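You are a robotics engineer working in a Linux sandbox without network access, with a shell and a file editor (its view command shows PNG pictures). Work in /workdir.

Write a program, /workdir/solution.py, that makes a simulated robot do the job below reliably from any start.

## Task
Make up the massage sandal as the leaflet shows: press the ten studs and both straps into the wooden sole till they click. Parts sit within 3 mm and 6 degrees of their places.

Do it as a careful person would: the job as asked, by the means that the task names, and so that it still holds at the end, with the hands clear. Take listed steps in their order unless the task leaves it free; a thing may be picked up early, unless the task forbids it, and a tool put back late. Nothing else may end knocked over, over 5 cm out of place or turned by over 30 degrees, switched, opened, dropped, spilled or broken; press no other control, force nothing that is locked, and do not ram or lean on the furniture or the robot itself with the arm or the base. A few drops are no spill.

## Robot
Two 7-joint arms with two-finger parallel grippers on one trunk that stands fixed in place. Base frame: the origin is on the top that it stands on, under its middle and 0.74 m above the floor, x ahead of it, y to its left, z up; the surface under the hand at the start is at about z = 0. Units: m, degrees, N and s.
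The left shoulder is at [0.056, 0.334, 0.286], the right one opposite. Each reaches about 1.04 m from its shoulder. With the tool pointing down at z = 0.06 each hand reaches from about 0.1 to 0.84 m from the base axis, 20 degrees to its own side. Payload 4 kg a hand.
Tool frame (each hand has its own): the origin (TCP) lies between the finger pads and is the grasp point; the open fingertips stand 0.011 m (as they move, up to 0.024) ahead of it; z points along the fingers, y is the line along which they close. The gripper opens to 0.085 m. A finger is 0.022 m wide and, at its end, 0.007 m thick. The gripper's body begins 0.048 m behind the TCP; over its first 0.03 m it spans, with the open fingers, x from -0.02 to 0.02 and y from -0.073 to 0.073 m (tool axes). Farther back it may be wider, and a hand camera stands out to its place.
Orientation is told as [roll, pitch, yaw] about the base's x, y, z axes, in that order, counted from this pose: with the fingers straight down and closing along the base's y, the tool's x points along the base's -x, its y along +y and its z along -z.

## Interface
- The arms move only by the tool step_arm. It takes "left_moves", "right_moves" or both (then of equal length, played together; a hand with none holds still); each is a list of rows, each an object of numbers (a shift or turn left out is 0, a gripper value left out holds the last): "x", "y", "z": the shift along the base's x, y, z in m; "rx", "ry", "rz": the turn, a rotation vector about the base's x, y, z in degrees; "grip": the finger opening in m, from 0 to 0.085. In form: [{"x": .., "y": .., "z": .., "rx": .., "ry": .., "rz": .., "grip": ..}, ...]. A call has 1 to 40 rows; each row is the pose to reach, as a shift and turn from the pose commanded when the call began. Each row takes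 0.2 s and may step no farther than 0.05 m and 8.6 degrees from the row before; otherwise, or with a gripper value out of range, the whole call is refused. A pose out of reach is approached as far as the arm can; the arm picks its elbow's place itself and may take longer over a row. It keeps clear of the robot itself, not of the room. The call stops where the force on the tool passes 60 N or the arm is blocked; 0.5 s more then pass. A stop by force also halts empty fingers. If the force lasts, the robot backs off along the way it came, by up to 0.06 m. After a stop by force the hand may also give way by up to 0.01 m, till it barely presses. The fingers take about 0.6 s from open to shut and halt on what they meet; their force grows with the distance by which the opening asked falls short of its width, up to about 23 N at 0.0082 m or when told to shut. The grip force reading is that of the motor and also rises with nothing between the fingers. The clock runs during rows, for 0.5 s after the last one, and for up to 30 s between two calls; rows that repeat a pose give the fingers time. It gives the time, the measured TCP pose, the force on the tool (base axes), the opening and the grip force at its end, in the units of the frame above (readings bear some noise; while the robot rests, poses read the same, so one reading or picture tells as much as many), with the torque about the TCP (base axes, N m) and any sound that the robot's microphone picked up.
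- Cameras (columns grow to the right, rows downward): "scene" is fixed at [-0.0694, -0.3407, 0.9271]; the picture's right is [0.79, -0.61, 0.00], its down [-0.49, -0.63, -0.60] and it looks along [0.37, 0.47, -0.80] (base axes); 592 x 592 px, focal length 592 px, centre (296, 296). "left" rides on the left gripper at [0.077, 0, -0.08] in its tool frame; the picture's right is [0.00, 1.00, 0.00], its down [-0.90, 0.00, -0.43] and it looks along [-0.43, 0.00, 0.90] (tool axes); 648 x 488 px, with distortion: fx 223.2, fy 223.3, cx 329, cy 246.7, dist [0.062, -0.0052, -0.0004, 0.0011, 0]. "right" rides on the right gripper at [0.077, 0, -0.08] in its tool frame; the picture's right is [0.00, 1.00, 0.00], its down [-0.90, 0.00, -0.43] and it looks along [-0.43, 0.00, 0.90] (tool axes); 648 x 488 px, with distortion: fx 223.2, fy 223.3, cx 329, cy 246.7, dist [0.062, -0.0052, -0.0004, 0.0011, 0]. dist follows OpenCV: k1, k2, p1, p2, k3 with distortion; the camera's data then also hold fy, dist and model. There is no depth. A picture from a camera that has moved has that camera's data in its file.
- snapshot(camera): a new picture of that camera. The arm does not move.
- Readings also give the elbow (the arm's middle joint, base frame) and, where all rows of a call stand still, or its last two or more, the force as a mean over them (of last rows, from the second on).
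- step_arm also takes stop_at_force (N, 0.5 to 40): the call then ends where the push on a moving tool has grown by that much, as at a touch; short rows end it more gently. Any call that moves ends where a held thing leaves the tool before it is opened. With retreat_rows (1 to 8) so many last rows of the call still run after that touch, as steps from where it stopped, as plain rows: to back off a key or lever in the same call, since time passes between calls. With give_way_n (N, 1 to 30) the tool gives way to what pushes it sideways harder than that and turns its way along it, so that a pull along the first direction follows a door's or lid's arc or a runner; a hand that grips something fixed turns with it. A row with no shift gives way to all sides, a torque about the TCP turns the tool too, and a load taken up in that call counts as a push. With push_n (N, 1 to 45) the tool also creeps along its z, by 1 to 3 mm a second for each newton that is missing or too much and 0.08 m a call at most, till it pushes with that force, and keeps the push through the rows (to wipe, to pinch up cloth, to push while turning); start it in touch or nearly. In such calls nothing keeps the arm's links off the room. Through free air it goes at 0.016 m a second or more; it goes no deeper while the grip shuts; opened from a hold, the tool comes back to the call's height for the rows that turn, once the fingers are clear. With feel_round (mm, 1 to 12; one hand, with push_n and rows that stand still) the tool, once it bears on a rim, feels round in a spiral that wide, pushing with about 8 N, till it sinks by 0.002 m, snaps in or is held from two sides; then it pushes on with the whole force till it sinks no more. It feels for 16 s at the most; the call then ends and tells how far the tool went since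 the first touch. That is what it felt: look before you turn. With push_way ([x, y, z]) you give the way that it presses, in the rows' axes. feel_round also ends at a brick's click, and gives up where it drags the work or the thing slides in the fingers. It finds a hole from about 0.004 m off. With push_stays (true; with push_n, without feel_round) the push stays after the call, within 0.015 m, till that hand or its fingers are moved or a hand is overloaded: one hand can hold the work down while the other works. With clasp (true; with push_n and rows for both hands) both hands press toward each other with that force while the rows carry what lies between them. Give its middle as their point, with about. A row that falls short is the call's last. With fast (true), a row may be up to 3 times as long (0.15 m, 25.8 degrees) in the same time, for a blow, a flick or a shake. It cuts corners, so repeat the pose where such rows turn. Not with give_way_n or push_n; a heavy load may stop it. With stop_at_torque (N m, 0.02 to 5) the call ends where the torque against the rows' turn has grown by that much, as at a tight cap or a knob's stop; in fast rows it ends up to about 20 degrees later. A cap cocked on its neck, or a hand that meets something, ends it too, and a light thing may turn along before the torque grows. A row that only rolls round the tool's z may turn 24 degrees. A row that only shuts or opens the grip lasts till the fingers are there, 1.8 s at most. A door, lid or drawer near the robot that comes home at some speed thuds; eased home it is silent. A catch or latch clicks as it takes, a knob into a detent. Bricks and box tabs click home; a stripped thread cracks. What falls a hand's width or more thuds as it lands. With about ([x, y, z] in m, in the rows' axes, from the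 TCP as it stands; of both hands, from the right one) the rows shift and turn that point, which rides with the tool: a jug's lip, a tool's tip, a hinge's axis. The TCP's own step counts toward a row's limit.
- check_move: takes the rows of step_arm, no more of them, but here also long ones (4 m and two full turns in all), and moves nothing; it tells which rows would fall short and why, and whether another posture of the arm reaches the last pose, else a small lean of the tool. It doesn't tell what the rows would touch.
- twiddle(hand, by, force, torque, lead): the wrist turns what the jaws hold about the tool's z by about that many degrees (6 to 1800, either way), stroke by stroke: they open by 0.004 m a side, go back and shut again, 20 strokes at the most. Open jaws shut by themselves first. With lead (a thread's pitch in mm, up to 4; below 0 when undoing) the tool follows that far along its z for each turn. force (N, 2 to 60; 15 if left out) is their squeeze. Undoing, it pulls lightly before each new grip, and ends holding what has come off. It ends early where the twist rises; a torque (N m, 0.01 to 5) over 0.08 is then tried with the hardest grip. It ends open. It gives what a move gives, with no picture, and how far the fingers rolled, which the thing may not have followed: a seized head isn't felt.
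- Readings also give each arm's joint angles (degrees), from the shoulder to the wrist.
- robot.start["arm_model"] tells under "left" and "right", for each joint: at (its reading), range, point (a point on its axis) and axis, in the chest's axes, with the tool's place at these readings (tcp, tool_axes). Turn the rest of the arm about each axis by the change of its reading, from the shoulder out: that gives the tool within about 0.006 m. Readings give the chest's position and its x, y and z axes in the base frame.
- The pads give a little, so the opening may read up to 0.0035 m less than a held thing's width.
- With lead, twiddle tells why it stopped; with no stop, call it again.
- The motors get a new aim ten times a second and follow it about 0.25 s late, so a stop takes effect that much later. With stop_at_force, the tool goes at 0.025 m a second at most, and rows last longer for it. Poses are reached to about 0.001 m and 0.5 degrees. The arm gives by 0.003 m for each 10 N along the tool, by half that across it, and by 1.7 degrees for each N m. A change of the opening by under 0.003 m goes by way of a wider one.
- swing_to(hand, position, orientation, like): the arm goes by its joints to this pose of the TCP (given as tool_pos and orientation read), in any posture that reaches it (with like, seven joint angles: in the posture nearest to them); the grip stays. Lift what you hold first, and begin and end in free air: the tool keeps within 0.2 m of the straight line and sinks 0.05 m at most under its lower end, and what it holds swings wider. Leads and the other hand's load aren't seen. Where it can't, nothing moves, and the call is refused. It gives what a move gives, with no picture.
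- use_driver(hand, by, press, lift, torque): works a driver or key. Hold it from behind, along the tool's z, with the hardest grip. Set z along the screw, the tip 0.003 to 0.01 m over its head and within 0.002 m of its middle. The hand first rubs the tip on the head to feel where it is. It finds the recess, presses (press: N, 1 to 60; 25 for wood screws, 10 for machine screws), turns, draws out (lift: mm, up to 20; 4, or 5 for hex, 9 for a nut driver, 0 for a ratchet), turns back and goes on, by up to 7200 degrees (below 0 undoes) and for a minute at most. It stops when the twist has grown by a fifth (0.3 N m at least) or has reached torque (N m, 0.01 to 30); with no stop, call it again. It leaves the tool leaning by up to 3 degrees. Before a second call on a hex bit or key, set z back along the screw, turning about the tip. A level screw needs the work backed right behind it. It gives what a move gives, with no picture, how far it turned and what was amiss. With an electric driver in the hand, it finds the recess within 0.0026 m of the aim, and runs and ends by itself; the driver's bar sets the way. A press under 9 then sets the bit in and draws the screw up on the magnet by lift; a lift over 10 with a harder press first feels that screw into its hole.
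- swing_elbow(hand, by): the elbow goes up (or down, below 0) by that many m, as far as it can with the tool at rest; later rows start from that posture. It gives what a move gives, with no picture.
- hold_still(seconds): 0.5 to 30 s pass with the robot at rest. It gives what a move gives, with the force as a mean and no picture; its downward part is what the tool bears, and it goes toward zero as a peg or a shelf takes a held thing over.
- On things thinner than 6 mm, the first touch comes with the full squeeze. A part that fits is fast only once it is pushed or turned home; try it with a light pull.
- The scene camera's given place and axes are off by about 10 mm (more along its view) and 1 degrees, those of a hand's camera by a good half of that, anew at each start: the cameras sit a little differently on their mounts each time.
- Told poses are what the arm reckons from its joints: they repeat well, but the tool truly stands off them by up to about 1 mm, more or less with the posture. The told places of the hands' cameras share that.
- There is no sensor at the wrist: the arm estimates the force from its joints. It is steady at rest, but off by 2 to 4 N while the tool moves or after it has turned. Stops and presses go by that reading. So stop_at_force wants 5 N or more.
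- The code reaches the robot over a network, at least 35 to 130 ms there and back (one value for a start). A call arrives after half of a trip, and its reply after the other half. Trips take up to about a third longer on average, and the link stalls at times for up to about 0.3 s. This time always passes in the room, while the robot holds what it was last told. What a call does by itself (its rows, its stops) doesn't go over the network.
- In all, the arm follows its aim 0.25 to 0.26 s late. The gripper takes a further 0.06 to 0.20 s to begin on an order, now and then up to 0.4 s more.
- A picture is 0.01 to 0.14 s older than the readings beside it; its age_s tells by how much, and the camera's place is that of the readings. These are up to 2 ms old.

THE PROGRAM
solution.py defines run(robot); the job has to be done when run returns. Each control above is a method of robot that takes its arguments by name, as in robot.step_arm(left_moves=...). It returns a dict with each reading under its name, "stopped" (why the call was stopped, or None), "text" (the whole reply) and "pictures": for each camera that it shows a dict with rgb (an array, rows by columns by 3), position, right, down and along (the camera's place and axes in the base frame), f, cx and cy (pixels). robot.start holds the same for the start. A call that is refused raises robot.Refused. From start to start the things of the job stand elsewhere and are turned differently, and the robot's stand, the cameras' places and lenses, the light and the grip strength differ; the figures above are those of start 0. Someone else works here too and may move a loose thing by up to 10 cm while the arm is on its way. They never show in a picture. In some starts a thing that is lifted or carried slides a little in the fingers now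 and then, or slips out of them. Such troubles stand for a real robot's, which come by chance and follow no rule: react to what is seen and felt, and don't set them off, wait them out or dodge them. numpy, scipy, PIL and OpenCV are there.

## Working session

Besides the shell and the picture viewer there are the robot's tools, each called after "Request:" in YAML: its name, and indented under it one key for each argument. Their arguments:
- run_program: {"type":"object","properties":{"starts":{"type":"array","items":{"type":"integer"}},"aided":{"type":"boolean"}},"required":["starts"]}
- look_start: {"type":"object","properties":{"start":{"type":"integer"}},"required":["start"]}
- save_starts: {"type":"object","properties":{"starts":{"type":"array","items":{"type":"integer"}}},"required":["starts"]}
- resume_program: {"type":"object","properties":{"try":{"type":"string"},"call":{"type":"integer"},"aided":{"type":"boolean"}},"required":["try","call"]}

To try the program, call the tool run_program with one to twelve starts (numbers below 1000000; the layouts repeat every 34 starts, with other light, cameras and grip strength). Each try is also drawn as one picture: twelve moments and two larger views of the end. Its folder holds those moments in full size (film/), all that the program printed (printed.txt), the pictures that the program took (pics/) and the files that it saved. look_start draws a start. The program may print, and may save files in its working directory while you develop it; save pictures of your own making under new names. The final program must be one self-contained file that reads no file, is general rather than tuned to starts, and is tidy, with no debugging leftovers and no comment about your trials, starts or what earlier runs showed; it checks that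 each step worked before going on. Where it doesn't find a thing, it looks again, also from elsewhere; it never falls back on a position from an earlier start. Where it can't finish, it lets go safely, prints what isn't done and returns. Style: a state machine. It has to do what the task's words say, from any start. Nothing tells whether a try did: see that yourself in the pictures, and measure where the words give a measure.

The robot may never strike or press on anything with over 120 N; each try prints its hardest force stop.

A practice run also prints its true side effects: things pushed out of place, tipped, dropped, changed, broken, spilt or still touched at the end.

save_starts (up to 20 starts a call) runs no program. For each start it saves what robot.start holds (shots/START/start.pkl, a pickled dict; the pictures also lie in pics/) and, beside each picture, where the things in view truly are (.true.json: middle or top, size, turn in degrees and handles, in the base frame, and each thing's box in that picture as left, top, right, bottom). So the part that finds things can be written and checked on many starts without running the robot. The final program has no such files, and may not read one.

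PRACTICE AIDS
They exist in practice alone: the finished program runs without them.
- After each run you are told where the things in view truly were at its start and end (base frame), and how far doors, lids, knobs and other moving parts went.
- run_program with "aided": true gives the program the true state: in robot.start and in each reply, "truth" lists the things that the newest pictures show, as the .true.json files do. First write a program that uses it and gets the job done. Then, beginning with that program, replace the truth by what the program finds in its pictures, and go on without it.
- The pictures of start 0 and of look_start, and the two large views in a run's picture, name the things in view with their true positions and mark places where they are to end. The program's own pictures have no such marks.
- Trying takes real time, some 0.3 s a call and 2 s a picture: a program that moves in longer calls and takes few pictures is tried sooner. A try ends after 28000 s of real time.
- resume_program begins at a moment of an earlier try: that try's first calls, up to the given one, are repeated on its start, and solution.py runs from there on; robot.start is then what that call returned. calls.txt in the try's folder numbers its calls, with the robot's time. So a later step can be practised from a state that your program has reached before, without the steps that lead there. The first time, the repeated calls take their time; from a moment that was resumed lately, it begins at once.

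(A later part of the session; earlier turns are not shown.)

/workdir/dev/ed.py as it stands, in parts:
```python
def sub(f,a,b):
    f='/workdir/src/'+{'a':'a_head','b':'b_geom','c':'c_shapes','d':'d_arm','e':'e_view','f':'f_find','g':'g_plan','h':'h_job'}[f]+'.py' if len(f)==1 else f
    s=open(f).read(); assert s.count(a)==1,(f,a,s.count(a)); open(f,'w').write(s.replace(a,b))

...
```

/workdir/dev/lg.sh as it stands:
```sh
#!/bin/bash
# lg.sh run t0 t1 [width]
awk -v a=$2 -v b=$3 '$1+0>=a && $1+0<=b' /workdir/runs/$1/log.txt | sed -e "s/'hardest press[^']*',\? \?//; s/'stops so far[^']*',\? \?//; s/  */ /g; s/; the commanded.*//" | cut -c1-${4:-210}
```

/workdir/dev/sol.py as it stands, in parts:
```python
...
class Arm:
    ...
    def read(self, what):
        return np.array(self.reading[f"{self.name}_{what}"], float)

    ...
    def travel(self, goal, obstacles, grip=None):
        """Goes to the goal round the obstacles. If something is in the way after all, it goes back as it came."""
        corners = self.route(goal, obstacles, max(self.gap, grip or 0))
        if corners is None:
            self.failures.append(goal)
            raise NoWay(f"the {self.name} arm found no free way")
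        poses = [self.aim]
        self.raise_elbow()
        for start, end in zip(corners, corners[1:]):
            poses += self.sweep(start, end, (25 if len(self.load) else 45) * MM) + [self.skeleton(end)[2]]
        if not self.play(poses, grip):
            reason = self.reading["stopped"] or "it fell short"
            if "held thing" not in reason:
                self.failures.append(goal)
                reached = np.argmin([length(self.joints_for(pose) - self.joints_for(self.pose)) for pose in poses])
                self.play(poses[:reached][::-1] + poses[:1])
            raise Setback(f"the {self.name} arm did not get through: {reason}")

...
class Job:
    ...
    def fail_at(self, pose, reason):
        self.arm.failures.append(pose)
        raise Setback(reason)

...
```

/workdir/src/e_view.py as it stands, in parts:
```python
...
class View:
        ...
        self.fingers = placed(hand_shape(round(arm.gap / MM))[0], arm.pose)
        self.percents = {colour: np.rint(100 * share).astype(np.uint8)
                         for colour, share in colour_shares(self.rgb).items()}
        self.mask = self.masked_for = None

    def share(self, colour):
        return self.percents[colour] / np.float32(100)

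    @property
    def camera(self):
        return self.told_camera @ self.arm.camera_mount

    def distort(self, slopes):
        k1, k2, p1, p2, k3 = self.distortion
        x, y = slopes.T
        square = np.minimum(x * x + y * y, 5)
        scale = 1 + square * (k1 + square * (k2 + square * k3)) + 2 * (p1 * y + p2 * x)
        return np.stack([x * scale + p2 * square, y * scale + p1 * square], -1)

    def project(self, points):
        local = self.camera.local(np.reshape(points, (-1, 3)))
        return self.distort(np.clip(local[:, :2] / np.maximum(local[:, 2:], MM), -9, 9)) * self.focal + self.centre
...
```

```bash
cd /workdir && cat src/h_job*
```

```text
# ------------------------------------------------------------------------------------ the job

MOST_SETBACKS, MOST_INSPECTIONS = 20, 50
TOUCH, PRESSES = 10, (22, 26, 30)  # newtons
PEG_CLEARANCE = 5 * MM
GOOD_LIKENESS = 0.55


class State(Enum):
    GET_READY = auto()
    SURVEY = auto()
    CALIBRATE = auto()
    TAKE_STOCK = auto()
    CHOOSE = auto()
    INSPECT = auto()
    MAKE_PLAN = auto()
    APPROACH = auto()
    PICK = auto()
    DRAW_OUT = auto()
    LIFT = auto()
    CARRY = auto()
    INSERT = auto()
    SET_DOWN = auto()
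    PRESS = auto()
    CONFIRM = auto()
    FINAL_CHECK = auto()
    RECOVER = auto()
    FINISH = auto()
    DONE = auto()


class Job:
    """The state machine. Each state is a method that returns the next state; a setback leads to RECOVER."""

    def __init__(self, robot):
        self.robot = robot
        self.arms = [Arm(robot, "left"), Arm(robot, "right")]
        self.arm, self.scene = self.arms[0], Scene(self.arms)
        self.uncalibrated = list(self.arms)
        self.views = []
        self.step = self.part = self.plan = None
        self.holding = self.in_the_way = self.unsure = False
        self.presses, self.suspects = Counter(), []
        self.setbacks = self.surveys = self.inspections = 0

    def run(self, state=State.GET_READY):
        while state is not State.DONE:
            try:
                state = getattr(self, state.name.lower())()
            except (Setback, self.robot.Refused) as trouble:
                print(f"{state.name}: {trouble}")
                self.setbacks += 1
                state = State.RECOVER if self.setbacks < MOST_SETBACKS + 3 else State.DONE
        self.report()

    def report(self):
        undone = [LEAFLET_STEPS[step][0] for step in self.steps_left()]
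        if undone:
            print(f"Not done: these parts are not pressed in: {', '.join(undone)}.")
        elif self.clicks_missing() > 0:
            print(f"All parts are pressed into their places, but {self.clicks_missing()} of them did not click.")
        else:
            print("The sandal is made up.")

    # ---- helpers

    def steps_left(self):
        return [step for step in range(len(LEAFLET_STEPS)) if step not in self.scene.fitted]

    def clicks_missing(self):
        return len(self.scene.fitted) - sum(arm.clicks for arm in self.arms)

    def planner(self):
        return Planner(self.scene, self.part)

    def go(self, pose, grip=None):
        arm = self.arm
        obstacles = self.scene.obstacles(self.scene.parts(but=self.part if self.holding else None), arm)
        if arm.is_twisted and not self.holding:
            arm.travel(arm.parking, obstacles)
            arm.swing_to_parking()
        arm.travel(pose, obstacles, grip)

    def go_to_any(self, poses):
        """Goes to the first of the poses to which there is a free way."""
        for pose in islice(poses, 5):
            with suppress(NoWay):
                return self.go(pose)
        raise NoWay(f"the {self.arm.name} arm found no place to look from")

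    def park(self):
        if not self.arm.is_parked:
            self.go(self.arm.parking)

    def use(self, arm):
        """Makes this the working arm; the other one waits out of its way."""
        if arm is not self.arm:
            self.park()
            self.arm = arm

    def fail_at(self, pose, reason):
        self.arm.failures.append(pose)
        raise Setback(reason)

    def update_part(self, part):
        self.scene.loose[self.scene.loose.index(self.part)] = part
        self.part = part

    def count_as_fitted(self):
        self.scene.loose.remove(self.part)
        self.scene.fitted.add(self.step)

    def follow_up_pops(self):
        """Till a pop is made up for by a click, fitted parts are taken up again one by one, the nearest to it first."""
        scene = self.scene
        for arm in self.arms:
            if arm.popped_at:
                tips, arm.popped_at = arm.popped_at.apply([[0, 0, tip_reach(0)]]), None
                self.suspects = sorted(scene.fitted, key=lambda s: Obstacles(scene.seated(s).solids).distance(tips)[0])
        while self.suspects and self.clicks_missing() > 0:
            step = self.suspects.pop(0)
            if step in scene.fitted and not scene.is_covered(step):
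                scene.fitted.remove(step)
                scene.loose.append(scene.seated(step))
                self.presses[step] = len(PRESSES)

    def has_hold(self):
        return max(self.plan.grasp.least_width - 4 * MM, 1.5 * MM) < self.arm.gap < self.plan.grasp.width + 5.5 * MM

    def check_hold(self):
        if not self.has_hold():
            self.fail_at(self.plan.pick, f"the {self.part.kind} part is not in the fingers as it should be")

    def let_go(self, gap):
        self.arm.set_grip(min(gap, WIDE_OPEN))
        self.holding, self.arm.load = False, NO_LOAD

    def come_down_to(self, pose):
        if not self.arm.move(pose, stop_at_force=TOUCH):
            self.fail_at(pose, "something is in the way above the sole")
        self.arm.settle(pose)
        self.arm.clicked = False

    def leave_to(self, pose):
        self.arm.move(pose, 15 * MM)
        if self.arm.reading["stopped"] or not self.arm.is_at(pose, 15 * MM, 6):
            raise Setback(f"the hand did not come away freely: {self.arm.reading['stopped'] or 'it fell short'}")

    def add_close_views(self, views, count):
        """Looks at the part from further sides till there are so many views, with the nearer arm as far as that can."""
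        middle = self.part.middle
        for arm in sorted(self.arms, key=lambda arm: length(middle - arm.shoulder) - 0.06 * (arm is self.arm)):
            obstacles = self.scene.obstacles(self.scene.parts(but=self.part), arm)
            with suppress(NoWay):
                while len(views) < count:
                    self.use(arm)
                    self.go_to_any(viewpoints(arm, self.part, obstacles, views))
                    views.append(arm.look())

    def examine_part(self):
        """The part as close views place it, or None. Two views do for a stud that stands straight."""
        views, part = [], None
        for count in (2, 3) if self.part.shape.is_stud and self.part.tilt < 1 else (3,):
            self.add_close_views(views, count)
            patches = self.patches(views)
            fit = fit_part(self.part.kind, self.part.middle, patches) if len(patches) > 1 else None
            part = fit if fit and likeness(fit, patches) > GOOD_LIKENESS else None
            if part and part.tilt < 1:
                break
        return part

    def patches(self, views):
        return self.scene.patches(views, self.part.kind, self.part.middle, self.scene.parts(but=self.part))

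    def glance(self):
        """The part as one picture from here places it. If it is hidden, as it was known; if it is gone, None."""
        view, others = self.arm.look(), self.scene.parts(but=self.part)
        patches = [patch for patch in self.patches([view]) if patch.draw(self.part).mean() > 0.03]
        if not patches or self.scene.in_plain_sight(view, self.part.outline, others).mean() < 0.5:
            return self.part
        seen = refine_part(self.part, patches, SHIFTING)
        return seen if likeness(seen, patches) > GOOD_LIKENESS else None

    def overviews(self):
        """Poses from which the working arm sees the whole sole."""
        arm, middle = self.arm, self.scene.sole.p
        obstacles = self.scene.obstacles(self.scene.parts(), arm)
        for yaw, pitch, z in SOLE_STOPS:
            turn = turn_z(heading(middle - arm.shoulder) + arm.side * yaw) @ turn_y(pitch) @ FINGERS_DOWN
            for rise in (0, 0.04, 0.08, 0.14):
                pose = Pose(middle + UP * (z + rise), turn)
                if arm.strain(pose) < FAILURE_STRAIN and obstacles.gaps(*arm.balls(pose, arm.gap)).min() > 0.02:
                    yield pose
                    break

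    def locate_sole(self):
        """Finds the sole from here, or else from higher up.

        Steps whose holes are empty count as undone; not while a part is held, whose peg may look like a hole."""
        for pose in chain([None], self.overviews()):
            if pose:
                self.go(pose)
            sighting = sight_sole(self.arm.look(), self.scene.sole)
            if sighting:
                self.scene.sole = sighting.sole
                undone = self.scene.fitted & set(HOLE_STEPS[sighting.holes[~sighting.filled]])
                if undone and not self.holding:
                    self.scene.fitted -= undone
                    raise Setback("a hole that should be filled is empty")
                return
        raise Setback("the sole is not where it was")

    def come_over_seat(self):
        """Brings the hand over the step's seat, following the sole if that has been moved."""
        place = self.plan.place
        for _ in range(3):
            place = place or self.planner().best_seating(self.arm, self.plan.grasp, self.step)[1]
            if place is None:
                break
            self.go(above(place))
            on_sole = self.scene.sole.inverse() @ place
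            self.locate_sole()
            self.plan = self.plan._replace(place=self.scene.sole @ on_sole)
            if length(self.plan.place.p - place.p) < 6 * MM and length(place.turn_to(self.plan.place)) < 4:
                if not self.arm.is_at(above(place), 5 * MM, 3):
                    self.go(above(place))
                return
            place = None
        raise Setback("the hand cannot get over the part's place")

    def push_down(self, force, **options):
        """Presses straight down, then takes the push off. Tells how far from its planned place the tool has stayed."""
        self.arm.follow([self.arm.aim] * 3, push_n=force, push_way=[0, 0, -1], **options)
        reached = self.arm.pose
        self.arm.follow([reached])
        return reached.p - self.plan.place.p

    # ---- states

    def get_ready(self):
        for arm in self.arms:
            arm.move(Pose((*arm.aim.p[:2], HIGH + 0.03), arm.aim.R))
        for arm in self.arms:
            arm.swing_to_parking()
        return State.SURVEY

    def survey(self):
        """Pictures of the whole bench; each later round is taken from somewhat other places."""
        aside = np.sin(2.0 * self.surveys)
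        self.surveys += 1
        self.views, self.unsure = [], False
        for arm in sorted(self.arms, key=lambda arm: arm is not self.arm):
            self.use(arm)
            for x, y, yaw in SURVEY_STOPS[arm.name]:
                pose = pointing_down((x + 0.025 * aside, y - 0.025 * aside, HIGH), yaw + 20 * aside)
                if arm.strain(pose) < FAILURE_STRAIN:
                    with suppress(NoWay):
                        self.go(pose, WIDE_OPEN if arm.aim.p[2] > 0.2 else None)
                        self.views.append(arm.look())
        return State.CALIBRATE if self.uncalibrated else State.TAKE_STOCK

    def calibrate(self):
        self.scene.map_large_things(self.views)
        if not self.scene.leaflet and self.surveys < 3:
            self.scene.tall += UNSEEN_THINGS
            raise Setback("the leaflet is not in sight")
        self.scene.tall.append(UNSEEN_PARTS)
        for arm in sorted(self.uncalibrated, key=lambda arm: arm is not self.arm):
            self.use(arm)
            for _ in range(3):
                sightings = []
                for pose in self.overviews():
                    self.go(pose)
                    sightings += filter(None, [sight_sole(arm.look())])
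                self.scene.sole = sightings[-1].sole if sightings else self.scene.sole
                if len(sightings) >= 3 and calibrate_camera(arm, sightings):
                    self.uncalibrated.remove(arm)
                    self.views.append(sightings[0].view)
                    break
            else:
                raise Setback(f"the {arm.name} camera could not be calibrated on the sole")
        return State.TAKE_STOCK

    def take_stock(self):
        """Maps the bench anew. A part that is not seen anywhere now is taken to be hidden where it was last seen."""
        scene = self.scene
        scene.map_large_things(self.views)
        remembered = scene.loose
        scene.loose = [part for part in scene.find_parts(self.views) if scene.step_of(part) not in scene.fitted]
        for part in remembered:
            distances = [length(other.middle - part.middle) for other in scene.parts() if other.kind == part.kind]
            if len(distances) < PART_COUNTS[part.kind] and min(distances, default=1) > 12 * MM:
                scene.loose.append(part)
        return State.CHOOSE

    def choose(self):
        """Chooses a part for the next step. Whatever has come to lie at that step's seat is dealt with first."""
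        self.follow_up_pops()
        if not self.steps_left():
            return State.FINAL_CHECK
        self.step = self.steps_left()[0]
        scene, seat = self.scene, self.scene.seated(self.step)

        def is_at_seat(part):
            return Obstacles(seat.solids).distance(part.outline).min() < MM

        def bother(part):
            on_sole = Obstacles(placed(SOLE_SOLIDS, scene.sole)).distance([part.middle * [1, 1, 0.5]])[0] < 0
            return (not is_at_seat(part), scene.step_of(part) is not None,
                    scene.troubles_near(part) - 3 * on_sole + length(part.middle - self.arm.shoulder))

        choices = [part for part in scene.loose if part.kind == seat.kind or is_at_seat(part)]
        if not choices:
            raise Setback(f"no loose {seat.kind} part is in sight")
        self.part = min(choices, key=bother)
        self.in_the_way = self.part.kind != seat.kind
        return State.INSPECT

    def inspect(self):
        self.inspections += 1
        if self.inspections > MOST_INSPECTIONS:
            return State.FINISH
        part = self.examine_part()
        if part is None or self.scene.step_of(part) in self.scene.fitted:
            self.scene.loose.remove(self.part)
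            self.fail_at(Pose(self.part.middle), f"the {self.part.kind} part is not where it was seen")
        self.update_part(part)
        return State.PRESS if self.scene.step_of(part) == self.step and part.tilt < 20 else State.MAKE_PLAN

    def make_plan(self):
        """Plans the part's move. Where there is none, the nearest other part is moved out of the way first."""
        self.plan = self.planner().plan(None if self.in_the_way else self.step, self.arm)
        if self.plan:
            return State.APPROACH
        others = {other: Obstacles(other.solids).distance(self.part.outline).min()
                  for other in self.scene.loose if other is not self.part}
        if self.in_the_way or min(others.values(), default=np.inf) > 0.08:
            self.fail_at(Pose(self.part.middle), f"no grasp reaches the {self.part.kind} part")
        self.part, self.in_the_way = min(others, key=others.get), True
        return State.INSPECT

    def approach(self):
        """Comes up to the part and sees that it is still there. For a stud, that picture also corrects the aim."""
        self.use(self.plan.arm)
        self.go(behind(self.plan.pick), self.plan.grasp.opening)
        seen = self.glance()
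        if seen is None or length(seen.middle - self.part.middle) > (5 if seen.shape.is_stud else 8) * MM:
            self.fail_at(self.plan.pick, f"the {self.part.kind} part is no longer where it was")
        if seen.shape.is_stud:
            self.plan = self.plan._replace(pick=self.plan.pick.shifted(seen.middle - self.part.middle))
            self.update_part(seen)
        return State.PICK

    def pick(self):
        arm, grasp = self.arm, self.plan.grasp
        if not arm.move(self.plan.pick, stop_at_force=TOUCH):
            self.fail_at(self.plan.pick, f"the fingers met something on their way to the {self.part.kind} part")
        arm.settle(self.plan.pick)
        arm.set_grip(0)
        self.check_hold()
        self.holding, arm.load = True, grasp.tool.local(np.vstack(self.part.shape.hulls))
        return State.DRAW_OUT if self.scene.board_holding(self.part) else State.LIFT

    def draw_out(self):
        """Draws the part slowly out of its board. If a peg jams and takes the board along, both are put back."""
        arm, pick = self.arm, self.plan.pick
        before = arm.look()
        arm.move(pick.shifted(UP * 2 * PEG_LENGTH), 2 * MM)
        if changed_area(self.scene.board_holding(self.part), before, arm.look()) > 350 * MM ** 2:
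            arm.move(pick, 2 * MM, stop_at_force=TOUCH)
            self.let_go(self.plan.grasp.opening)
            self.fail_at(pick, f"the board came up with the {self.part.kind} part")
        return State.LIFT

    def lift(self):
        self.leave_to(above(self.plan.pick))
        self.check_hold()
        return State.CARRY if self.plan.inserts else State.SET_DOWN

    def carry(self):
        self.come_over_seat()
        self.check_hold()
        return State.INSERT

    def insert(self):
        arm, place = self.arm, self.plan.place
        self.come_down_to(place.shifted(UP * (PEG_LENGTH + PEG_CLEARANCE)))
        self.check_hold()
        miss = self.push_down(15, feel_round=4)
        if not arm.clicked:
            self.check_hold()
            if abs(miss[2]) > 0.6 * PEG_LENGTH or length(miss[:2]) > 7 * MM:
                self.fail_at(place, f"the {self.part.kind} part did not go into its place")
            self.push_down(25)
        self.let_go(arm.gap + RELEASE_SLACK)
        self.update_part(self.scene.seated(self.step))
        if arm.clicked:
            self.count_as_fitted()
        self.leave_to(behind(arm.aim))
        return State.CONFIRM

    def set_down(self):
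        """A part is set on the mat by touch. A strap to be propped is let go just above it: a touch would turn it."""
        arm, place, to_part = self.arm, self.plan.place, self.plan.grasp.tool.inverse()
        propped = abs(Part(self.part.kind, place @ to_part).tilt - RELEASE_TILT) < 1
        self.go(above(place))
        self.check_hold()
        if propped:
            arm.move(place, stop_at_force=TOUCH)
        elif arm.move(place.shifted(UP * 3 * MM), stop_at_force=TOUCH):
            arm.touch_down(9 * MM)
        arm.follow([arm.pose])
        self.let_go(arm.gap + SET_DOWN_SLACK)
        self.update_part(Part(self.part.kind, arm.pose @ to_part))
        self.scene.times_propped[self.part.kind] += int(propped)
        self.leave_to(behind(arm.aim))
        return State.SURVEY if self.unsure else State.CHOOSE

    def press(self):
        """Presses a part that stands in its holes but hasn't clicked with the shut fingers, each time harder."""
        self.plan = self.planner().plan_press(self.step, self.arm)
        if self.plan is None:
            return State.MAKE_PLAN
        self.use(self.plan.arm)
        arm = self.arm
        arm.set_grip(0)
        self.come_over_seat()
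        self.come_down_to(self.plan.place.shifted(UP * (PEG_LENGTH + PEG_CLEARANCE)))
        arm.move(self.plan.place, 2 * MM, stop_at_force=TOUCH)
        force = PRESSES[min(self.presses[self.step], len(PRESSES) - 1)]
        proud = self.push_down(force)[2]
        self.presses[self.step] += 1
        if arm.clicked or (force == PRESSES[-1] and abs(proud) < 2 * MM):
            self.count_as_fitted()
        self.leave_to(behind(arm.aim))
        return State.MAKE_PLAN if proud > 2 * MM and not arm.clicked else State.CONFIRM

    def confirm(self):
        self.locate_sole()
        return State.CHOOSE

    def final_check(self):
        for pose in islice(self.overviews(), 2):
            self.go(pose, WIDE_OPEN)
            self.locate_sole()
        return State.FINISH

    def recover(self):
        """Gets the hand free and empty, so that the bench can be looked over anew."""
        arm, self.unsure = self.arm, True
        arm.follow([arm.pose])
        if self.holding and self.has_hold() and self.setbacks < MOST_SETBACKS + 2:
            arm.failures.append(self.plan.pick)
            if arm.pose.apply(arm.load)[:, 2].min() < SOLE_TOP + PEG_LENGTH:
                self.leave_to(above(arm.aim))
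            places = (self.planner().best_stopover(arm, self.plan.grasp, rest)[1] for rest in self.part.shape.rests)
            self.plan = self.plan._replace(place=next(filter(None, places), self.plan.pick))
            return State.SET_DOWN
        if self.holding:
            self.scene.loose.remove(self.part)
        self.let_go(arm.gap + RELEASE_SLACK * (arm.read("grip_force") > 5))
        if arm.pose.p[2] < 0.1:
            arm.move(behind(arm.aim), stop_at_force=TOUCH)
        if self.setbacks >= MOST_SETBACKS:
            return State.FINISH
        return State.SURVEY if self.surveys else State.GET_READY

    def finish(self):
        self.park()
        return State.DONE


def run(robot):
    Job(robot).run()
```

```bash
cd /workdir && dev/lg.sh 044_start193 170 230; echo ------; dev/lg.sh 044_start197 505 560
```

```text
 172.6 #56 r 34 [180.5, 220.3, 86.1] err [0.2, -0.1, -0.1] 0.4 F [0.5, -1.7, -4.8] gap 33.3 j3 9 
 172.6 pic 23 right approach 
 172.6 likeness 0.95 1 
 172.6 part red [180.4, 221.3, 12.0] tilt 0 az 0 yaw -6 floor 0.0
 172.6 == pick m8 0
 175.8 #58 r 4 [180.4, 221.3, 36.1] err [-0.0, -0.0, 0.1] 0.3 F [0.4, 0.2, 2.6] gap 33.3 j3 8 stop_a=10 
 176.9 #59 r 1 [180.4, 221.3, 36.1] err [0.1, -0.0, -0.0] 0.3 F [1.0, 0.2, 2.5] gap 19.8 j3 8 
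 176.9 == lift m9 0
 178.5 #60 r 5 [180.4, 221.3, 86.1] err [0.4, -0.4, 0.6] 0.3 F [0.8, 0.9, 1.1] gap 19.8 j3 9 
 178.5 == carry m10 0
 178.5 route r [180.4, 221.3, 86.1] -> [278.7, 238.0, 104.1] [[279.0, 238.0, 134.0]] cpu 0.2
 185.9 #61 r 33 [278.7, 238.0, 104.1] err [0.5, -0.4, 0.4] 0.4 F [-0.2, 1.4, 5.4] gap 19.8 j3 -36 
 185.9 pic 24 right carry 
 185.9 sole 24 ([276.7, 132.6], -92.8, 14, 0)
 185.9 == insert m11 0
 188.2 #63 r 3 [280.1, 238.9, 69.1] err [0.5, 0.4, 4.7] 0.4 F [-0.6, 0.8, -1.1] gap 0.0 j3 -35 stop_a=10 ['stopped in row 3 (right hand): the held thing left the tool
 188.2 !!! INSERT: something is in the way above the sole
 188.2 == recover m12 0
 189.0 #64 r 1 [280.6, 239.3, 73.8] err [-0.2, 0.0, -1.6] 0.0 F [0.2, 0.8, 0.6] gap 0.0 j3 -35 
 190.0 #65 r 1 [280.4, 239.3, 72.2] err [0.0, -0.1, 0.0] 0.0 F [0.5, 0.7, 0.6] gap 8.0 j3 -35 
 192.7 #66 r 4 [280.3, 239.0, 122.2] err [0.0, -0.2, 0.2] 0.0 F [0.6, 0.2, -2.6] gap 8.0 j3 -36 stop_a=10 
 192.7 == survey m13 0
 192.7 route r [280.3, 239.0, 122.2] -> [322.7, -422.7, 320.0] [[280.0, 239.0, 172.0]] cpu 0.1
 194.7 #67 elbow raised [18.3, -6.7, -1.6] None
 202.0 #68 r 34 [408.0, -346.7, 315.7] err [-0.5, -0.4, -0.3] 0.4 F [1.0, -1.4, -4.7] gap 8.0 j3 57 
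 204.2 #69 r 8 [322.7, -422.7, 320.0] err [-0.4, 0.1, -0.3] 0.2 F [0.4, -1.0, -4.6] gap 8.0 j3 57 
 204.2 pic 25 right survey 
 209.3 #71 r 18 [442.7, -222.7, 320.0] err [-0.5, 0.1, 0.0] 0.2 F [0.0, -2.3, -5.8] gap 85.1 j3 47 
 209.3 pic 26 right survey 
 212.0 #73 r 8 [422.7, -2.7, 320.0] err [-0.4, 0.3, -0.3] 0.2 F [1.3, -1.9, -6.0] gap 85.1 j3 40 
 212.0 pic 27 right survey 
 215.5 #75 r 13 [222.7, -122.7, 320.0] err [-0.5, -0.3, -0.5] 0.2 F [1.0, 0.1, -4.3] gap 85.1 j3 24 
 215.5 pic 28 right survey 
 219.2 #77 r 14 [232.7, 47.3, 320.0] err [-0.3, 0.2, -0.7] 0.2 F [-0.6, -1.2, -1.8] gap 85.1 j3 20 
 219.2 pic 29 right survey 
 222.3 #79 r 11 [482.7, -222.7, 320.0] err [-0.3, -0.3, -0.5] 0.1 F [-0.7, -0.7, -2.2] gap 85.1 j3 36 
 222.3 pic 30 right survey 
 227.9 #81 r 23 [190.0, -729.5, 320.0] err [-1.1, 0.4, -0.5] 0.3 F [2.1, -2.9, -4.8] gap 85.1 j3 80 
------
 506.7 #225 l 22 [393.4, 128.6, 83.8] err [-0.3, 0.5, 0.3] 0.3 F [-0.1, -0.3, 1.5] gap 24.3 j3 13 
 506.7 pic 67 left inspect 
 506.7 likeness 0.90 2 
 506.7 part yellow [433.8, 263.0, 13.7] tilt 0 az 0 yaw -14 floor 0.0
 506.7 == make_plan m87 9
 506.7 plan left c0.4 w14/27 a0 lean 0>0 IN cpu 1.7
 506.7 == approach m88 9
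 510.9 #227 l 6 [433.8, 263.0, 86.2] err [-0.5, 0.7, 0.2] 0.4 F [1.3, -1.4, 0.9] gap 27.5 j3 17 
 510.9 pic 68 left approach 
 510.9 likeness 0.91 1 
 510.9 part yellow [433.6, 263.2, 13.7] tilt 0 az 0 yaw -14 floor 0.0
 510.9 == pick m89 9
 514.1 #229 l 4 [433.6, 263.2, 36.2] err [-0.9, 0.3, 0.2] 0.4 F [-2.3, 2.8, 3.3] gap 27.2 j3 14 stop_a=10 
 515.1 #230 l 2 [433.6, 263.2, 36.2] err [-0.2, 0.5, 0.2] 0.4 F [-1.5, 1.9, 3.3] gap 27.5 j3 14 
 516.3 #231 l 1 [433.6, 263.2, 36.2] err [0.0, 0.1, 0.2] 0.4 F [-2.2, 2.2, 4.4] gap 14.1 j3 14 
 516.3 == lift m90 9
 517.9 #232 l 5 [433.6, 263.2, 86.2] err [0.6, 0.2, 0.1] 0.4 F [-1.4, 0.4, -0.1] gap 14.1 j3 17 
 517.9 == carry m91 9
 520.8 #233 l 11 [340.1, 93.0, 104.2] err [0.2, -0.4, 0.5] 0.2 F [-3.0, 2.6, 1.0] gap 14.1 j3 17 
 520.8 pic 69 left carry 
 520.8 sole 69 ([330.5, 198.8], -94.8, 12, 7)
 520.8 == insert m92 9
 523.3 #235 l 3 [342.2, 91.4, 69.2] err [0.5, 0.3, 4.4] 0.3 F [2.2, -2.0, -2.0] gap 0.0 j3 16 stop_a=10 ['stopped in row 3 (left hand): the held thing left the tool
 523.3 !!! INSERT: something is in the way above the sole
 523.3 == recover m93 9
 524.1 #236 l 1 [342.7, 91.7, 73.6] err [0.2, -0.9, -1.3] 0.0 F [1.8, -1.0, -1.1] gap 0.0 j3 16 
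 525.6 #237 l 1 [342.7, 91.7, 73.6] err [0.6, -0.8, -1.2] 0.0 F [1.5, -1.7, -0.3] gap 8.0 j3 16 
 528.4 #238 l 3 [342.5, 91.7, 123.6] err [0.7, -0.7, -0.7] 0.0 F [0.0, 0.2, -2.2] gap 8.0 j3 19 stop_a=10 
 528.4 == survey m94 9
 532.9 #239 l 18 [192.7, 617.3, 320.0] err [0.4, -0.6, -1.3] 0.3 F [-1.4, -7.2, -1.1] gap 8.0 j3 66 
 532.9 pic 70 left survey 
 537.8 #241 l 16 [442.7, 477.3, 320.0] err [0.4, -0.9, -0.9] 0.1 F [1.1, 0.3, 0.9] gap 84.8 j3 39 
 537.8 pic 71 left survey 
 543.0 #243 l 21 [222.7, 67.3, 320.0] err [0.1, -0.4, -0.6] 0.2 F [-0.2, -4.0, -2.3] gap 84.8 j3 14 
 543.0 pic 72 left survey 
 547.2 #245 l 16 [422.7, 217.3, 320.0] err [0.8, -0.8, -1.2] 0.2 F [-0.4, 1.8, 0.1] gap 84.8 j3 31 
 547.2 pic 73 left survey 
 552.4 #247 l 21 [482.7, 537.3, 320.0] err [-0.6, 0.2, 0.3] 0.5 F [0.4, -5.0, -2.7] gap 84.8 j3 21 
 552.4 pic 74 left survey 
 555.5 #249 l 10 [302.7, 577.3, 320.0] err [-0.8, 0.1, 0.0] 0.5 F [0.2, -0.9, 0.9] gap 84.8 j3 37 
 555.5 pic 75 left survey 
 558.2 #251 l 7 [189.7, 729.5, 320.0] err [-0.5, 0.4, -0.2] 0.4 F [-0.8, -0.8, -0.6] gap 84.8 j3 47 
```

```bash
cd /workdir && python - <<'E'
exec(open('dev/ed.py').read())
sub('d','''    @property
    def is_parked(self):''','''    @property
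    def why_short(self):
        return self.reading["stopped"] or "it fell short"

    @property
    def is_parked(self):''')
sub('d','''            reason = self.reading["stopped"] or "it fell short"
''','''            reason = self.why_short
''')
sub('h','''self.fail_at(pose, "something is in the way above the sole")''','''self.fail_at(pose, f"the hand did not get down to the sole: {self.arm.why_short}")''')
sub('h','''{self.arm.reading['stopped'] or 'it fell short'}''','''{self.arm.why_short}''')
E
dev/build.sh; python dev/lint.py; cat src/b_geom.py src/c_shapes.py src/e_view.py
```

```text
never loaded []
undefined set()
longest [(119, 1390), (119, 1539), (119, 1652), (120, 788), (120, 906), (120, 1373), (120, 1534), (120, 1570)] 0


# ------------------------------------------------------------------------------------ geometry

def turn_x(degrees):
    c, s = np.cos(np.radians(degrees)), np.sin(np.radians(degrees))
    return np.array([[1.0, 0, 0], [0, c, -s], [0, s, c]])


def turn_y(degrees):
    c, s = np.cos(np.radians(degrees)), np.sin(np.radians(degrees))
    return np.array([[c, 0, s], [0, 1.0, 0], [-s, 0, c]])


def turn_z(degrees):
    c, s = np.cos(np.radians(degrees)), np.sin(np.radians(degrees))
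    return np.array([[c, -s, 0], [s, c, 0], [0, 0, 1.0]])


def wrap(degrees):
    return (degrees + 180) % 360 - 180


def heading(vector):
    return np.degrees(np.arctan2(vector[1], vector[0]))


def length(vectors):
    return np.sqrt(np.sum(np.square(vectors), axis=-1))


def angle_between(a, b):
    return np.degrees(np.arccos(np.clip(a @ b / length(a) / length(b), -1, 1)))


def facing(direction):
    """A turn that takes the z axis to the direction."""
    return turn_z(heading(direction)) @ turn_y(angle_between(direction, UP))


def at_height(points, z):
    points = np.reshape(points, (-1, 2))
    return np.c_[points, np.full(len(points), z)]


def grid(*axes):
    return np.stack(np.meshgrid(*axes, indexing="ij"), -1).reshape(-1, len(axes)).astype(float)


def ramp(values, zero, one):
    return np.clip((values - zero) / (one - zero), 0, 1)


class Pose:
    """A frame: its origin p and its axes, the columns of R."""

    def __init__(self, p=(0, 0, 0), R=np.eye(3)):
        self.p, self.R = np.array(p, float), np.array(R, float)

    def __matmul__(self, other):
        return Pose(self.p + self.R @ other.p, self.R @ other.R)

    def inverse(self):
        return Pose(-self.R.T @ self.p, self.R.T)

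    def apply(self, points):
        return np.asarray(points) @ self.R.T + self.p

    def local(self, points):
        return (np.asarray(points) - self.p) @ self.R

    def shifted(self, shift):
        return Pose(self.p + shift, self.R)

    def turned(self, degrees, about):
        """The pose after a turn, given as a rotation vector, about a point."""
        turn = Rotation.from_rotvec(degrees, degrees=True).as_matrix()
        return Pose(about + turn @ (self.p - about), turn @ self.R)

    def turn_to(self, other):
        """The rotation vector, in degrees about the base axes, that leads to the other pose."""
        return Rotation.from_matrix(other.R @ self.R.T).as_rotvec(degrees=True)

    def line_to(self, other, step=45 * MM, turn=8.0):
        """Evenly spaced poses on the straight way to the other pose."""
        shift, rotation = other.p - self.p, self.turn_to(other)
        count = int(max(1, np.ceil(length(shift) / step), np.ceil(length(rotation) / turn)))
        return [self.turned(rotation * t, self.p).shifted(shift * t) for t in np.arange(1, count + 1) / count]


def flat_pose(x, y, yaw, z=0.0):
    return Pose((x, y, z), turn_z(yaw))


def pointing_down(position, yaw):
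    return Pose(position, turn_z(yaw) @ FINGERS_DOWN)


class Solid:
    """A box whose edges along z may be rounded, as far as to make it a cylinder."""

    def __init__(self, pose, size, radius=0.0):
        self.pose, self.half, self.radius = pose, np.array(size, float) / 2, radius
        self.corners = pose.apply(grid([-1, 1], [-1, 1], [-1, 1]) * self.half)

    def placed(self, pose):
        return Solid(pose @ self.pose, 2 * self.half, self.radius)

    def grown(self, margin):
        return Solid(self.pose, 2 * (self.half + margin), self.radius)

    def distance(self, points):
        x, y, z = (np.abs(self.pose.local(points)) - self.half + [self.radius, self.radius, 0]).T
        side = np.hypot(np.maximum(x, 0), np.maximum(y, 0)) + np.minimum(np.maximum(x, y), 0) - self.radius
        return np.hypot(np.maximum(side, 0), np.maximum(z, 0)) + np.minimum(np.maximum(side, z), 0)

    def blocks(self, eye, points):
        """Whether the lines of sight from the eye to the points pass through the box."""
        start = self.pose.local(eye)
        rays = self.pose.local(points) - start + 1e-12
        a, b = (-self.half - start) / rays, (self.half - start) / rays
        enter, leave = np.minimum(a, b).max(1), np.maximum(a, b).min(1)
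        return (enter < leave) & (enter < 1) & (leave > 0)

    def surface(self, step):
        unit = grid(*(np.linspace(-1, 1, int(np.ceil(2 * half / step)) + 1) for half in self.half))
        points = unit[np.abs(unit).max(1) == 1] * self.half
        core = np.clip(points[:, :2], self.radius - self.half[:2], self.half[:2] - self.radius)
        outward = points[:, :2] - core
        points[:, :2] = core + outward * np.minimum(1, self.radius / (length(outward) + 1e-12))[:, None]
        return self.pose.apply(points)


def block(xs, ys, zs, radius=0):
    """A solid from its limits along the three axes, in millimetres."""
    limits = np.array([xs, ys, zs]) * MM
    return Solid(Pose(limits.mean(1)), np.ptp(limits, axis=1), radius * MM)


def column(radius, zs):
    return block((-radius, radius), (-radius, radius), zs, radius)


def placed(solids, pose):
    return [solid.placed(pose) for solid in solids]


# ------------------------------------------------------------------------------------ shapes

PEG_LENGTH = 10 * MM
BOARD_TOP = 18 * MM
BOARD = block((-95, 95), (-90, 90), (0, 18), 8)
SOLE_SOLIDS = [block((-138, 20), (-42, 37), (0, 28), 39), block((-63, 111), (-50, 39), (0, 28), 44),
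               block((-2, 127), (-45, 52), (0, 28), 48), block((50, 138), (-33, 49), (0, 28), 41)]
LEAFLET_FOOT = block((-210, 210), (-97, 97), (0, 4))
LEAFLET_FACE = Solid(Pose((0, -20 * MM, 133 * MM), turn_x(60)), np.array([420, 303, 4]) * MM)
LEAFLET_SOLIDS = [LEAFLET_FACE.grown(5 * MM), LEAFLET_FOOT, block((-210, 210), (-15, 97), (0, 130))]
SHOULDER_SOLIDS = [column(48, (0, 200)), column(80, (200, 340)), block((-65, 0), (-38, 38), (0, 100))]
MAST_SOLIDS = [column(53, (0, 80)), block((-90, 82), (-30, 40), (75, 105)), block((-200, 30), (-30, 35), (100, 900))]
UNSEEN_THINGS = [block((200, 800), (-500, 700), (0, 270)), block((660, 960), (-1200, 1400), (0, 1200))]
UNSEEN_PARTS = block((0, 800), (-500, 800), (0, 80))


def tip_reach(gap):
    """How far the fingertips stand ahead of the tool's origin at this opening."""
    return np.interp(gap / MM, [0, 26, 45, 65, 85], [24, 23.5, 22, 18, 11]) * MM


@lru_cache(maxsize=None)
def hand_shape(gap_mm):
    """The solids of the fingers, and points on the whole hand with the room that each is to be given."""
    inner, tip = gap_mm / 2, tip_reach(gap_mm * MM) / MM
    pads, links = [], []
    for side in (-1, 1):
        pads.append(block((-11, 11), (side * inner, side * (inner + 7.5)), (tip - 38, tip)))
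        pads.append(block((-9, 9), (side * (inner + 7.5), side * (inner + 13.5)), (tip - 38, tip - 6)))
        links.append(block((-14, 14), (side * inner, side * (inner + 31)), (tip - 55, tip - 38)))
    knuckle, widest = min(inner + 42, 74), 66 + inner / 5
    links += [block((-20, 20), (-knuckle, knuckle), (-50, tip - 55)), block((-20, 20), (-widest, widest), (-100, -50))]
    rest = [column(40, (-150, -100)), block((-55, -28), (-20, 20), (-120, -83)),
            block((38, 102), (-17, 17), (-122, -80)), block((35, 83), (-48, 48), (-172, -137))]
    fine = np.vstack([solid.surface(7.6 * MM) for solid in pads])
    coarse = np.vstack([solid.surface(14 * MM) for solid in links] + [solid.surface(18 * MM) for solid in rest])
    return pads + links, np.vstack([fine, coarse]), np.r_[np.zeros(len(fine)), np.full(len(coarse), 3 * MM)]


# A part's frame has its origin between the ends of its pegs and its z along them, toward the head or arch.
# "hulls" are the convex pieces of what is seen of it, "rests" the turns in which it can stay on a flat top.
Shape = namedtuple("Shape", "is_stud width height span hulls solids rests")


def ring_points(profile, x=0.0):
    return np.array([turn_z(a) @ [radius, 0, z] + [x, 0, 0] for radius, z in profile for a in range(0, 360, 30)]) * MM


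def stud_shape(radius, shoulder, height, tilts):
    dome = [(radius * np.cos(a), shoulder + (height - shoulder) * np.sin(a)) for a in np.radians([0, 30, 55, 80])]
    hulls = [ring_points([(radius, 10)] + dome), ring_points([(2.8, 0), (3.75, 1.5), (3.75, 10)])]
    solids = [column(radius, (10, height)), column(3.75, (0, 10))]
    return Shape(True, 2 * radius * MM, height * MM, 0.0, hulls, solids, [turn_y(tilt) for tilt in tilts])


def strap_shape(width, height, span):
    arch = [np.array([span / 2 * np.cos(a), 0, 16 + (height - 18) * np.sin(a)]) * MM for a in np.linspace(0, np.pi, 9)]
    solids = [Solid(Pose((a + b) / 2, turn_y(-heading((b - a)[::2]))), (length(b - a) + MM / 2, width * MM, 4 * MM))
              for a, b in zip(arch, arch[1:])]
    feet = (-span / 2, span / 2)
    solids += [block((x - 4.2, x + 4.2), (-width / 2, width / 2), (10, 15.5)) for x in feet]
    hulls = [solid.corners for solid in solids] + [ring_points([(2.5, 0), (2.75, 10)], x) for x in feet]
    solids += [block((x - 2.75, x + 2.75), (-2.75, 2.75), (0, 10), 2.75) for x in feet]
    return Shape(False, width * MM, height * MM, span * MM, hulls, solids, [np.eye(3), turn_x(90), turn_x(180)])


def propped_tilt(shape):
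    """A strap that leans on a board slides till the edges of its feet touch the mat."""
    return heading([shape.width / 2 - 2 * MM, PEG_LENGTH])


SHAPES = {
    "red": stud_shape(10, 19.5, 24, (0, 55, 90, 180)),
    "blue": stud_shape(8, 20, 25, (0, 90, 180)),
    "yellow": stud_shape(7, 19, 27.5, (0, 90, 180)),
    "black": strap_shape(26, 55, 85.6),
    "brown": strap_shape(36, 70.5, 72),
}


class Part:
    """A stud or a strap at a pose."""

    def __init__(self, kind, pose):
        self.kind, self.pose, self.shape = kind, pose, SHAPES[kind]
        self.middle = pose.apply([0, 0, self.shape.height / 2])
        self.tilt = angle_between(pose.R[:, 2], UP)

    @classmethod
    def resting(cls, kind, spot, turn, floor=0.0):
        """The part so turned, with its middle over the spot and its lowest point at the floor's height."""
        free = cls(kind, Pose(R=turn))
        return cls(kind, Pose(np.r_[spot[:2] - free.middle[:2], floor - free.floor], turn))

    @property
    def outline(self):
        return self.pose.apply(np.vstack(self.shape.hulls))

    @property
    def floor(self):
        return self.outline[:, 2].min()

    @property
    def solids(self):
        return placed(self.shape.solids, self.pose)


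def seat_of(step, sole):
    """The pose of a step's part once it is pressed home."""
    holes = np.array(LEAFLET_STEPS[step][1]) * MM
    return sole @ flat_pose(*holes.mean(0), heading(holes[-1] - holes[0]), SOLE_TOP - PEG_LENGTH)


class Obstacles:
    """Solids on the bench, which answer how near a cloud of balls comes to each of them."""
    HORIZON = 45 * MM

    def __init__(self, solids):
        self.solids = solids
        self.lows = np.array([solid.corners.min(0) for solid in solids]) - self.HORIZON
        self.highs = np.array([solid.corners.max(0) for solid in solids]) + self.HORIZON

    def gaps(self, points, radii):
        """The least distance to what lies wholly below the balls, and to what rises beside them."""
        lows, highs = points - radii[:, None], points + radii[:, None]
        lowest = lows[:, 2].min()
        gaps = np.array([lowest, np.inf])
        for i in np.flatnonzero(np.all((lows.min(0) < self.highs) & (highs.max(0) > self.lows), axis=1)):
            near, beside = lows[:, 2] < self.highs[i, 2], int(self.highs[i, 2] - self.HORIZON > lowest)
            gaps[beside] = min(gaps[beside], (self.solids[i].distance(points[near]) - radii[near]).min())
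        return gaps

    def distance(self, points):
        return np.min([solid.distance(points) for solid in self.solids], axis=0)

    def hide(self, eye, points):
        hidden = np.zeros(len(points), bool)
        low, high = np.minimum(eye, points.min(0)), np.maximum(eye, points.max(0))
        for i in np.flatnonzero(np.all((low < self.highs) & (high > self.lows), axis=1)):
            hidden |= self.solids[i].blocks(eye, points)
        return hidden


# ------------------------------------------------------------------------------------ pictures

MAT_COLOUR = np.array([80, 105, 85], np.float32)
STUD_KINDS = [kind for kind, shape in SHAPES.items() if shape.is_stud]


def colour_shares(rgb):
    """For each colour of the job, how far each pixel has it (0 to 1). The green mat sets the white balance."""
    image = cv2.GaussianBlur(rgb.astype(np.float32), (0, 0), 0.7)
    burnt_out = ramp(image[..., 0], 230, 248)
    glaring_wood = burnt_out * ramp(image[..., 1], 238, 250) * ramp(image[..., 2], 250, 240)
    sample = cv2.blur(image, (5, 5))[::3, ::3].reshape(-1, 3)
    r, g, b = sample.T
    green = (g * g > 1.33 * r * b) & (g > 1.02 * np.maximum(r, b)) & (g > 50)
    if green.any():
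        image *= MAT_COLOUR / np.median(sample[green], axis=0)
    logs = np.log((image + 8) / (MAT_COLOUR[1] + 8))
    red, blue, light = logs[..., 0] - logs[..., 1], logs[..., 2] - logs[..., 1], logs.max(2)
    red += burnt_out * np.maximum(0.1 - red, 0)
    purple, cool = blue + red, blue - red
    cast = 0.18 * ramp(light, -0.5, -0.9)  # the warm tint that dark faces may take on from wood near them
    sheen = 0.12 * ramp(light, 0.25, 0.45)
    wood = (ramp(red, -0.08, 0.02) * ramp(cool, -0.22, -0.34)
            * ramp(purple - sheen, -0.1, -0.17) * ramp(light, -0.7, -0.4))
    return {
        "red": ramp(red, 0.3, 0.55) * ramp(purple, 0.05, 0.25),
        "blue": ramp(cool, 0.25, 0.55),
        "yellow": ramp(blue, -0.55, -0.8) * ramp(purple, -0.4, -0.55) * ramp(red, 0.34, 0.26),
        "black": (ramp(red, -0.19, -0.11) * ramp(red - cast, 0.15, 0.08) * ramp(cool + 2 * cast, -0.45, -0.3)
                  * ramp(purple - 0.14 * light, -0.25, -0.17) * ramp(light, 0.15, -0.05)),
        "brown": (ramp(red, -0.02, 0.12) * ramp(red, 0.65, 0.45)
                  * ramp(purple - 0.06 * light, -0.21, -0.12) * ramp(light, 0.45, 0.25)),
        "mat": ramp(red, -0.11, -0.19) * ramp(cool, 0.4, 0.25) * ramp(light, 0.5, 0.35),
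        "wood": np.maximum(wood, glaring_wood),
        "lit wood": np.maximum(wood * ramp(light, 0, 0.25), glaring_wood),
        "white": ramp(np.abs(red), 0.17, 0.12) * ramp(np.abs(blue), 0.26, 0.19) * ramp(light, 0.1, 0.3),
    }


class View:
    """A picture from a hand's camera."""

    def __init__(self, picture, arm):
        axes = Rotation.from_matrix(np.transpose([picture["right"], picture["down"], picture["along"]])).as_matrix()
        self.arm, self.told_camera, self.rgb = arm, Pose(picture["position"], axes), np.asarray(picture["rgb"])
        self.focal = np.array([picture["f"], picture.get("fy", picture["f"])])
        self.centre = np.array([picture["cx"], picture["cy"]])
        self.distortion = np.array(picture.get("dist", np.zeros(5)), float)
        self.fingers = placed(hand_shape(round(arm.gap / MM))[0], arm.pose)
        self.percents = {colour: np.rint(100 * share).astype(np.uint8)
                         for colour, share in colour_shares(self.rgb).items()}
        self.mask = self.masked_for = None

    def share(self, colour):
        return self.percents[colour] / np.float32(100)

    @property
    def camera(self):
        return self.told_camera @ self.arm.camera_mount

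    def distort(self, slopes):
        k1, k2, p1, p2, k3 = self.distortion
        x, y = slopes.T
        square = np.minimum(x * x + y * y, 5)
        scale = 1 + square * (k1 + square * (k2 + square * k3)) + 2 * (p1 * y + p2 * x)
        return np.stack([x * scale + p2 * square, y * scale + p1 * square], -1)

    def project(self, points):
        local = self.camera.local(np.reshape(points, (-1, 3)))
        return self.distort(np.clip(local[:, :2] / np.maximum(local[:, 2:], MM), -9, 9)) * self.focal + self.centre

    def rays(self, pixels):
        seen = slopes = (np.reshape(pixels, (-1, 2)) - self.centre) / self.focal
        for _ in range(8):
            slopes = slopes + seen - self.distort(slopes)
        rays = np.c_[slopes, np.ones(len(slopes))] @ self.camera.R.T
        return rays / length(rays)[:, None]

    def on_level(self, pixels, z):
        """The points at height z that these pixels show."""
        eye, rays = self.camera.p, self.rays(pixels)
        return eye + rays * ((z - eye[2]) / np.minimum(rays[:, 2], -1e-3))[:, None]

    def unmasked(self):
        """A coarse copy of the picture that is true where no finger is in the way, and false along its rim."""
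        if self.masked_for is not self.arm.camera_mount:
            self.masked_for, eye = self.arm.camera_mount, self.camera.p
            rows, columns = (np.arange(0, size, 4) + 1.5 for size in self.rgb.shape[:2])
            far = eye + self.rays(grid(rows, columns)[:, ::-1])
            blocked = np.any([solid.grown(2 * MM).blocks(eye, far) for solid in self.fingers], axis=0)
            self.mask = np.pad(~blocked.reshape(len(rows), -1)[1:-1, 1:-1], 1)
        return self.mask

    def cells(self, points):
        """The rows and the columns at which the points lie, or the nearest ones on the picture's rim."""
        return np.clip(np.rint(self.project(points))[:, ::-1], 0, np.subtract(self.rgb.shape[:2], 1)).astype(int).T

    def shows(self, points, obstacles=None):
        """Which points lie in the picture, hidden neither by the fingers nor by the obstacles."""
        points = np.reshape(points, (-1, 3))
        shown = self.unmasked()[tuple(self.cells(points) // 4)]
        if obstacles and shown.any():
            shown[shown] = ~obstacles.hide(self.camera.p, points[shown])
        return shown

    def hole_pixels(self):
        """The middles of small dark spots with wood all round them."""
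        red = cv2.GaussianBlur(self.rgb[..., 0].astype(np.float32), (0, 0), 0.7)
        depth = 1 - red / np.maximum(cv2.morphologyEx(red, cv2.MORPH_CLOSE, np.ones((25, 25))), 1)
        found = []
        for window, blob in blobs(depth > 0.33, 3, 500):
            core = ndimage.binary_dilation(blob)
            rim = ndimage.binary_dilation(core, iterations=2) & ~core
            wood, blue, yellow = (self.percents[colour][window] for colour in ("wood", "blue", "yellow"))
            if wood[rim].mean() > 70 and blue[blob].mean() < 10 and yellow[rim].mean() < 10:
                found.append(blob_middle(window, core * ramp(depth[window], 0.2, 0.5)))
        return found

    def stud_pixels(self, kind):
        """The middles of the patches in a stud's colour that are about as large as its head would be on the sole."""
        found = []
        for window, blob in blobs(self.percents[kind] > 50, 8, 5000):
            blob = ndimage.binary_fill_holes(blob)
            pixel = blob_middle(window, blob)
            head = Pose(self.on_level(pixel, SOLE_TOP)[0] - UP * PEG_LENGTH).apply(SHAPES[kind].hulls[0])
            if 0.5 < blob.sum() / (cv2.contourArea(cv2.convexHull(self.project(head).astype(np.float32))) + 1) < 1.5:
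                found.append(pixel)
        return found


def blobs(mask, least, most):
    """The connected patches of a mask, each as a window with a border and the patch within it."""
    count, labels, stats, _ = cv2.connectedComponentsWithStats(mask.astype(np.uint8))
    for label in range(1, count):
        left, top, width, height, area = stats[label]
        if least <= area <= most:
            window = np.s_[max(top - 4, 0):top + height + 4, max(left - 4, 0):left + width + 4]
            yield window, labels[window] == label


def blob_middle(window, weights):
    return np.array(ndimage.center_of_mass(weights))[::-1] + [window[1].start, window[0].start]


# ------------------------------------------------------------------------------------ finding the sole

Sighting = namedtuple("Sighting", "view sole holes pixels points filled")


def sight_sole(view, expected=None):
    """Finds the sole by its pattern of holes, for which studs in their places stand in. None if it isn't seen."""
    marks = [("hole", pixel, SOLE_TOP) for pixel in view.hole_pixels()]
    for kind in STUD_KINDS:
        head_level = SOLE_TOP + 0.45 * (SHAPES[kind].height - PEG_LENGTH)
        marks += [(kind, pixel, head_level) for pixel in view.stud_pixels(kind)]
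    if len(marks) < 5:
        return None
    kinds, pixels, heights = map(np.array, zip(*marks))
    places = view.on_level(pixels, heights)[:, :2]
    fits = (kinds[:, None] == "hole") | (kinds[:, None] == HOLE_KINDS)

    # With points as complex numbers, each pair of marks taken for a pair of holes gives a turn and a shift.
    seen, pattern = places @ [1, 1j], HOLES @ [1, 1j]
    seen_spans, spans = seen[:, None] - seen, pattern[:, None] - pattern
    alike = np.abs(np.abs(np.triu(seen_spans))[:, :, None, None] - np.abs(spans)) < 0.1 * np.abs(spans)
    a, b, i, j = np.nonzero(alike & (np.abs(spans) > 0.06) & fits[:, None, :, None] & fits[None, :, None, :])
    if not len(a):
        return None
    turns = seen_spans[a, b] / spans[i, j]
    guesses = turns[:, None] * (pattern - pattern[i, None]) + seen[a, None]
    misses, nearest = cKDTree(places).query(np.stack([guesses.real, guesses.imag], -1))
    votes = fits[nearest, np.arange(len(HOLES))] * ramp(misses, 4 * MM, 1.5 * MM)
    scores = (votes * np.where(kinds == "hole", 1, 1.4)[nearest]).sum(1)
    if expected:
        known = expected.apply(at_height(HOLES, 0))[:, :2] @ [1, 1j]
        scores += 3 * (np.abs(guesses - known).max(1) < 8 * MM)
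    best = scores.argmax()
    if scores[best] < 7.5:
        return None

    holes = np.flatnonzero(votes[best] > 0)
    used = nearest[best, holes]
    filled = kinds[used] != "hole"
    weights = np.where(filled, 0.5, 1) * (0.15 / length(np.c_[places[used], heights[used]] - view.camera.p))
    points = np.c_[HOLES[holes], heights[used]]
    origin = seen[a[best]] - turns[best] * pattern[i[best]]
    fit = least_squares(lambda x: ((flat_pose(*x).apply(points)[:, :2] - places[used]) * weights[:, None]).ravel() / MM,
                        [origin.real, origin.imag, np.angle(turns[best], deg=True)],
                        x_scale=[MM, MM, 1], loss="soft_l1", f_scale=0.2)
    return Sighting(view, flat_pose(*fit.x), holes, pixels[used], points, filled)


def calibrate_camera(arm, sightings):
    """Fits how the camera sits on the hand to sightings of the sole, and tells whether they all agree with that."""
    def misses(x):
        arm.camera_mount = Pose(x[:3] * MM, Rotation.from_rotvec(x[3:6], degrees=True).as_matrix())
        sole = sightings[-1].sole @ flat_pose(x[6] * MM, x[7] * MM, x[8])
        return [seen.view.project(sole.apply(seen.points)) - seen.pixels for seen in sightings]

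    fit = least_squares(lambda x: np.r_[np.vstack(misses(x)).ravel(), x[:3] / 20, x[3:6] / 2],
                        np.zeros(9), loss="soft_l1", f_scale=0.5)
    agreed = all(np.median(length(miss)) < 0.9 for miss in misses(fit.x))
    if not agreed:
        arm.camera_mount = Pose()
    return agreed
```

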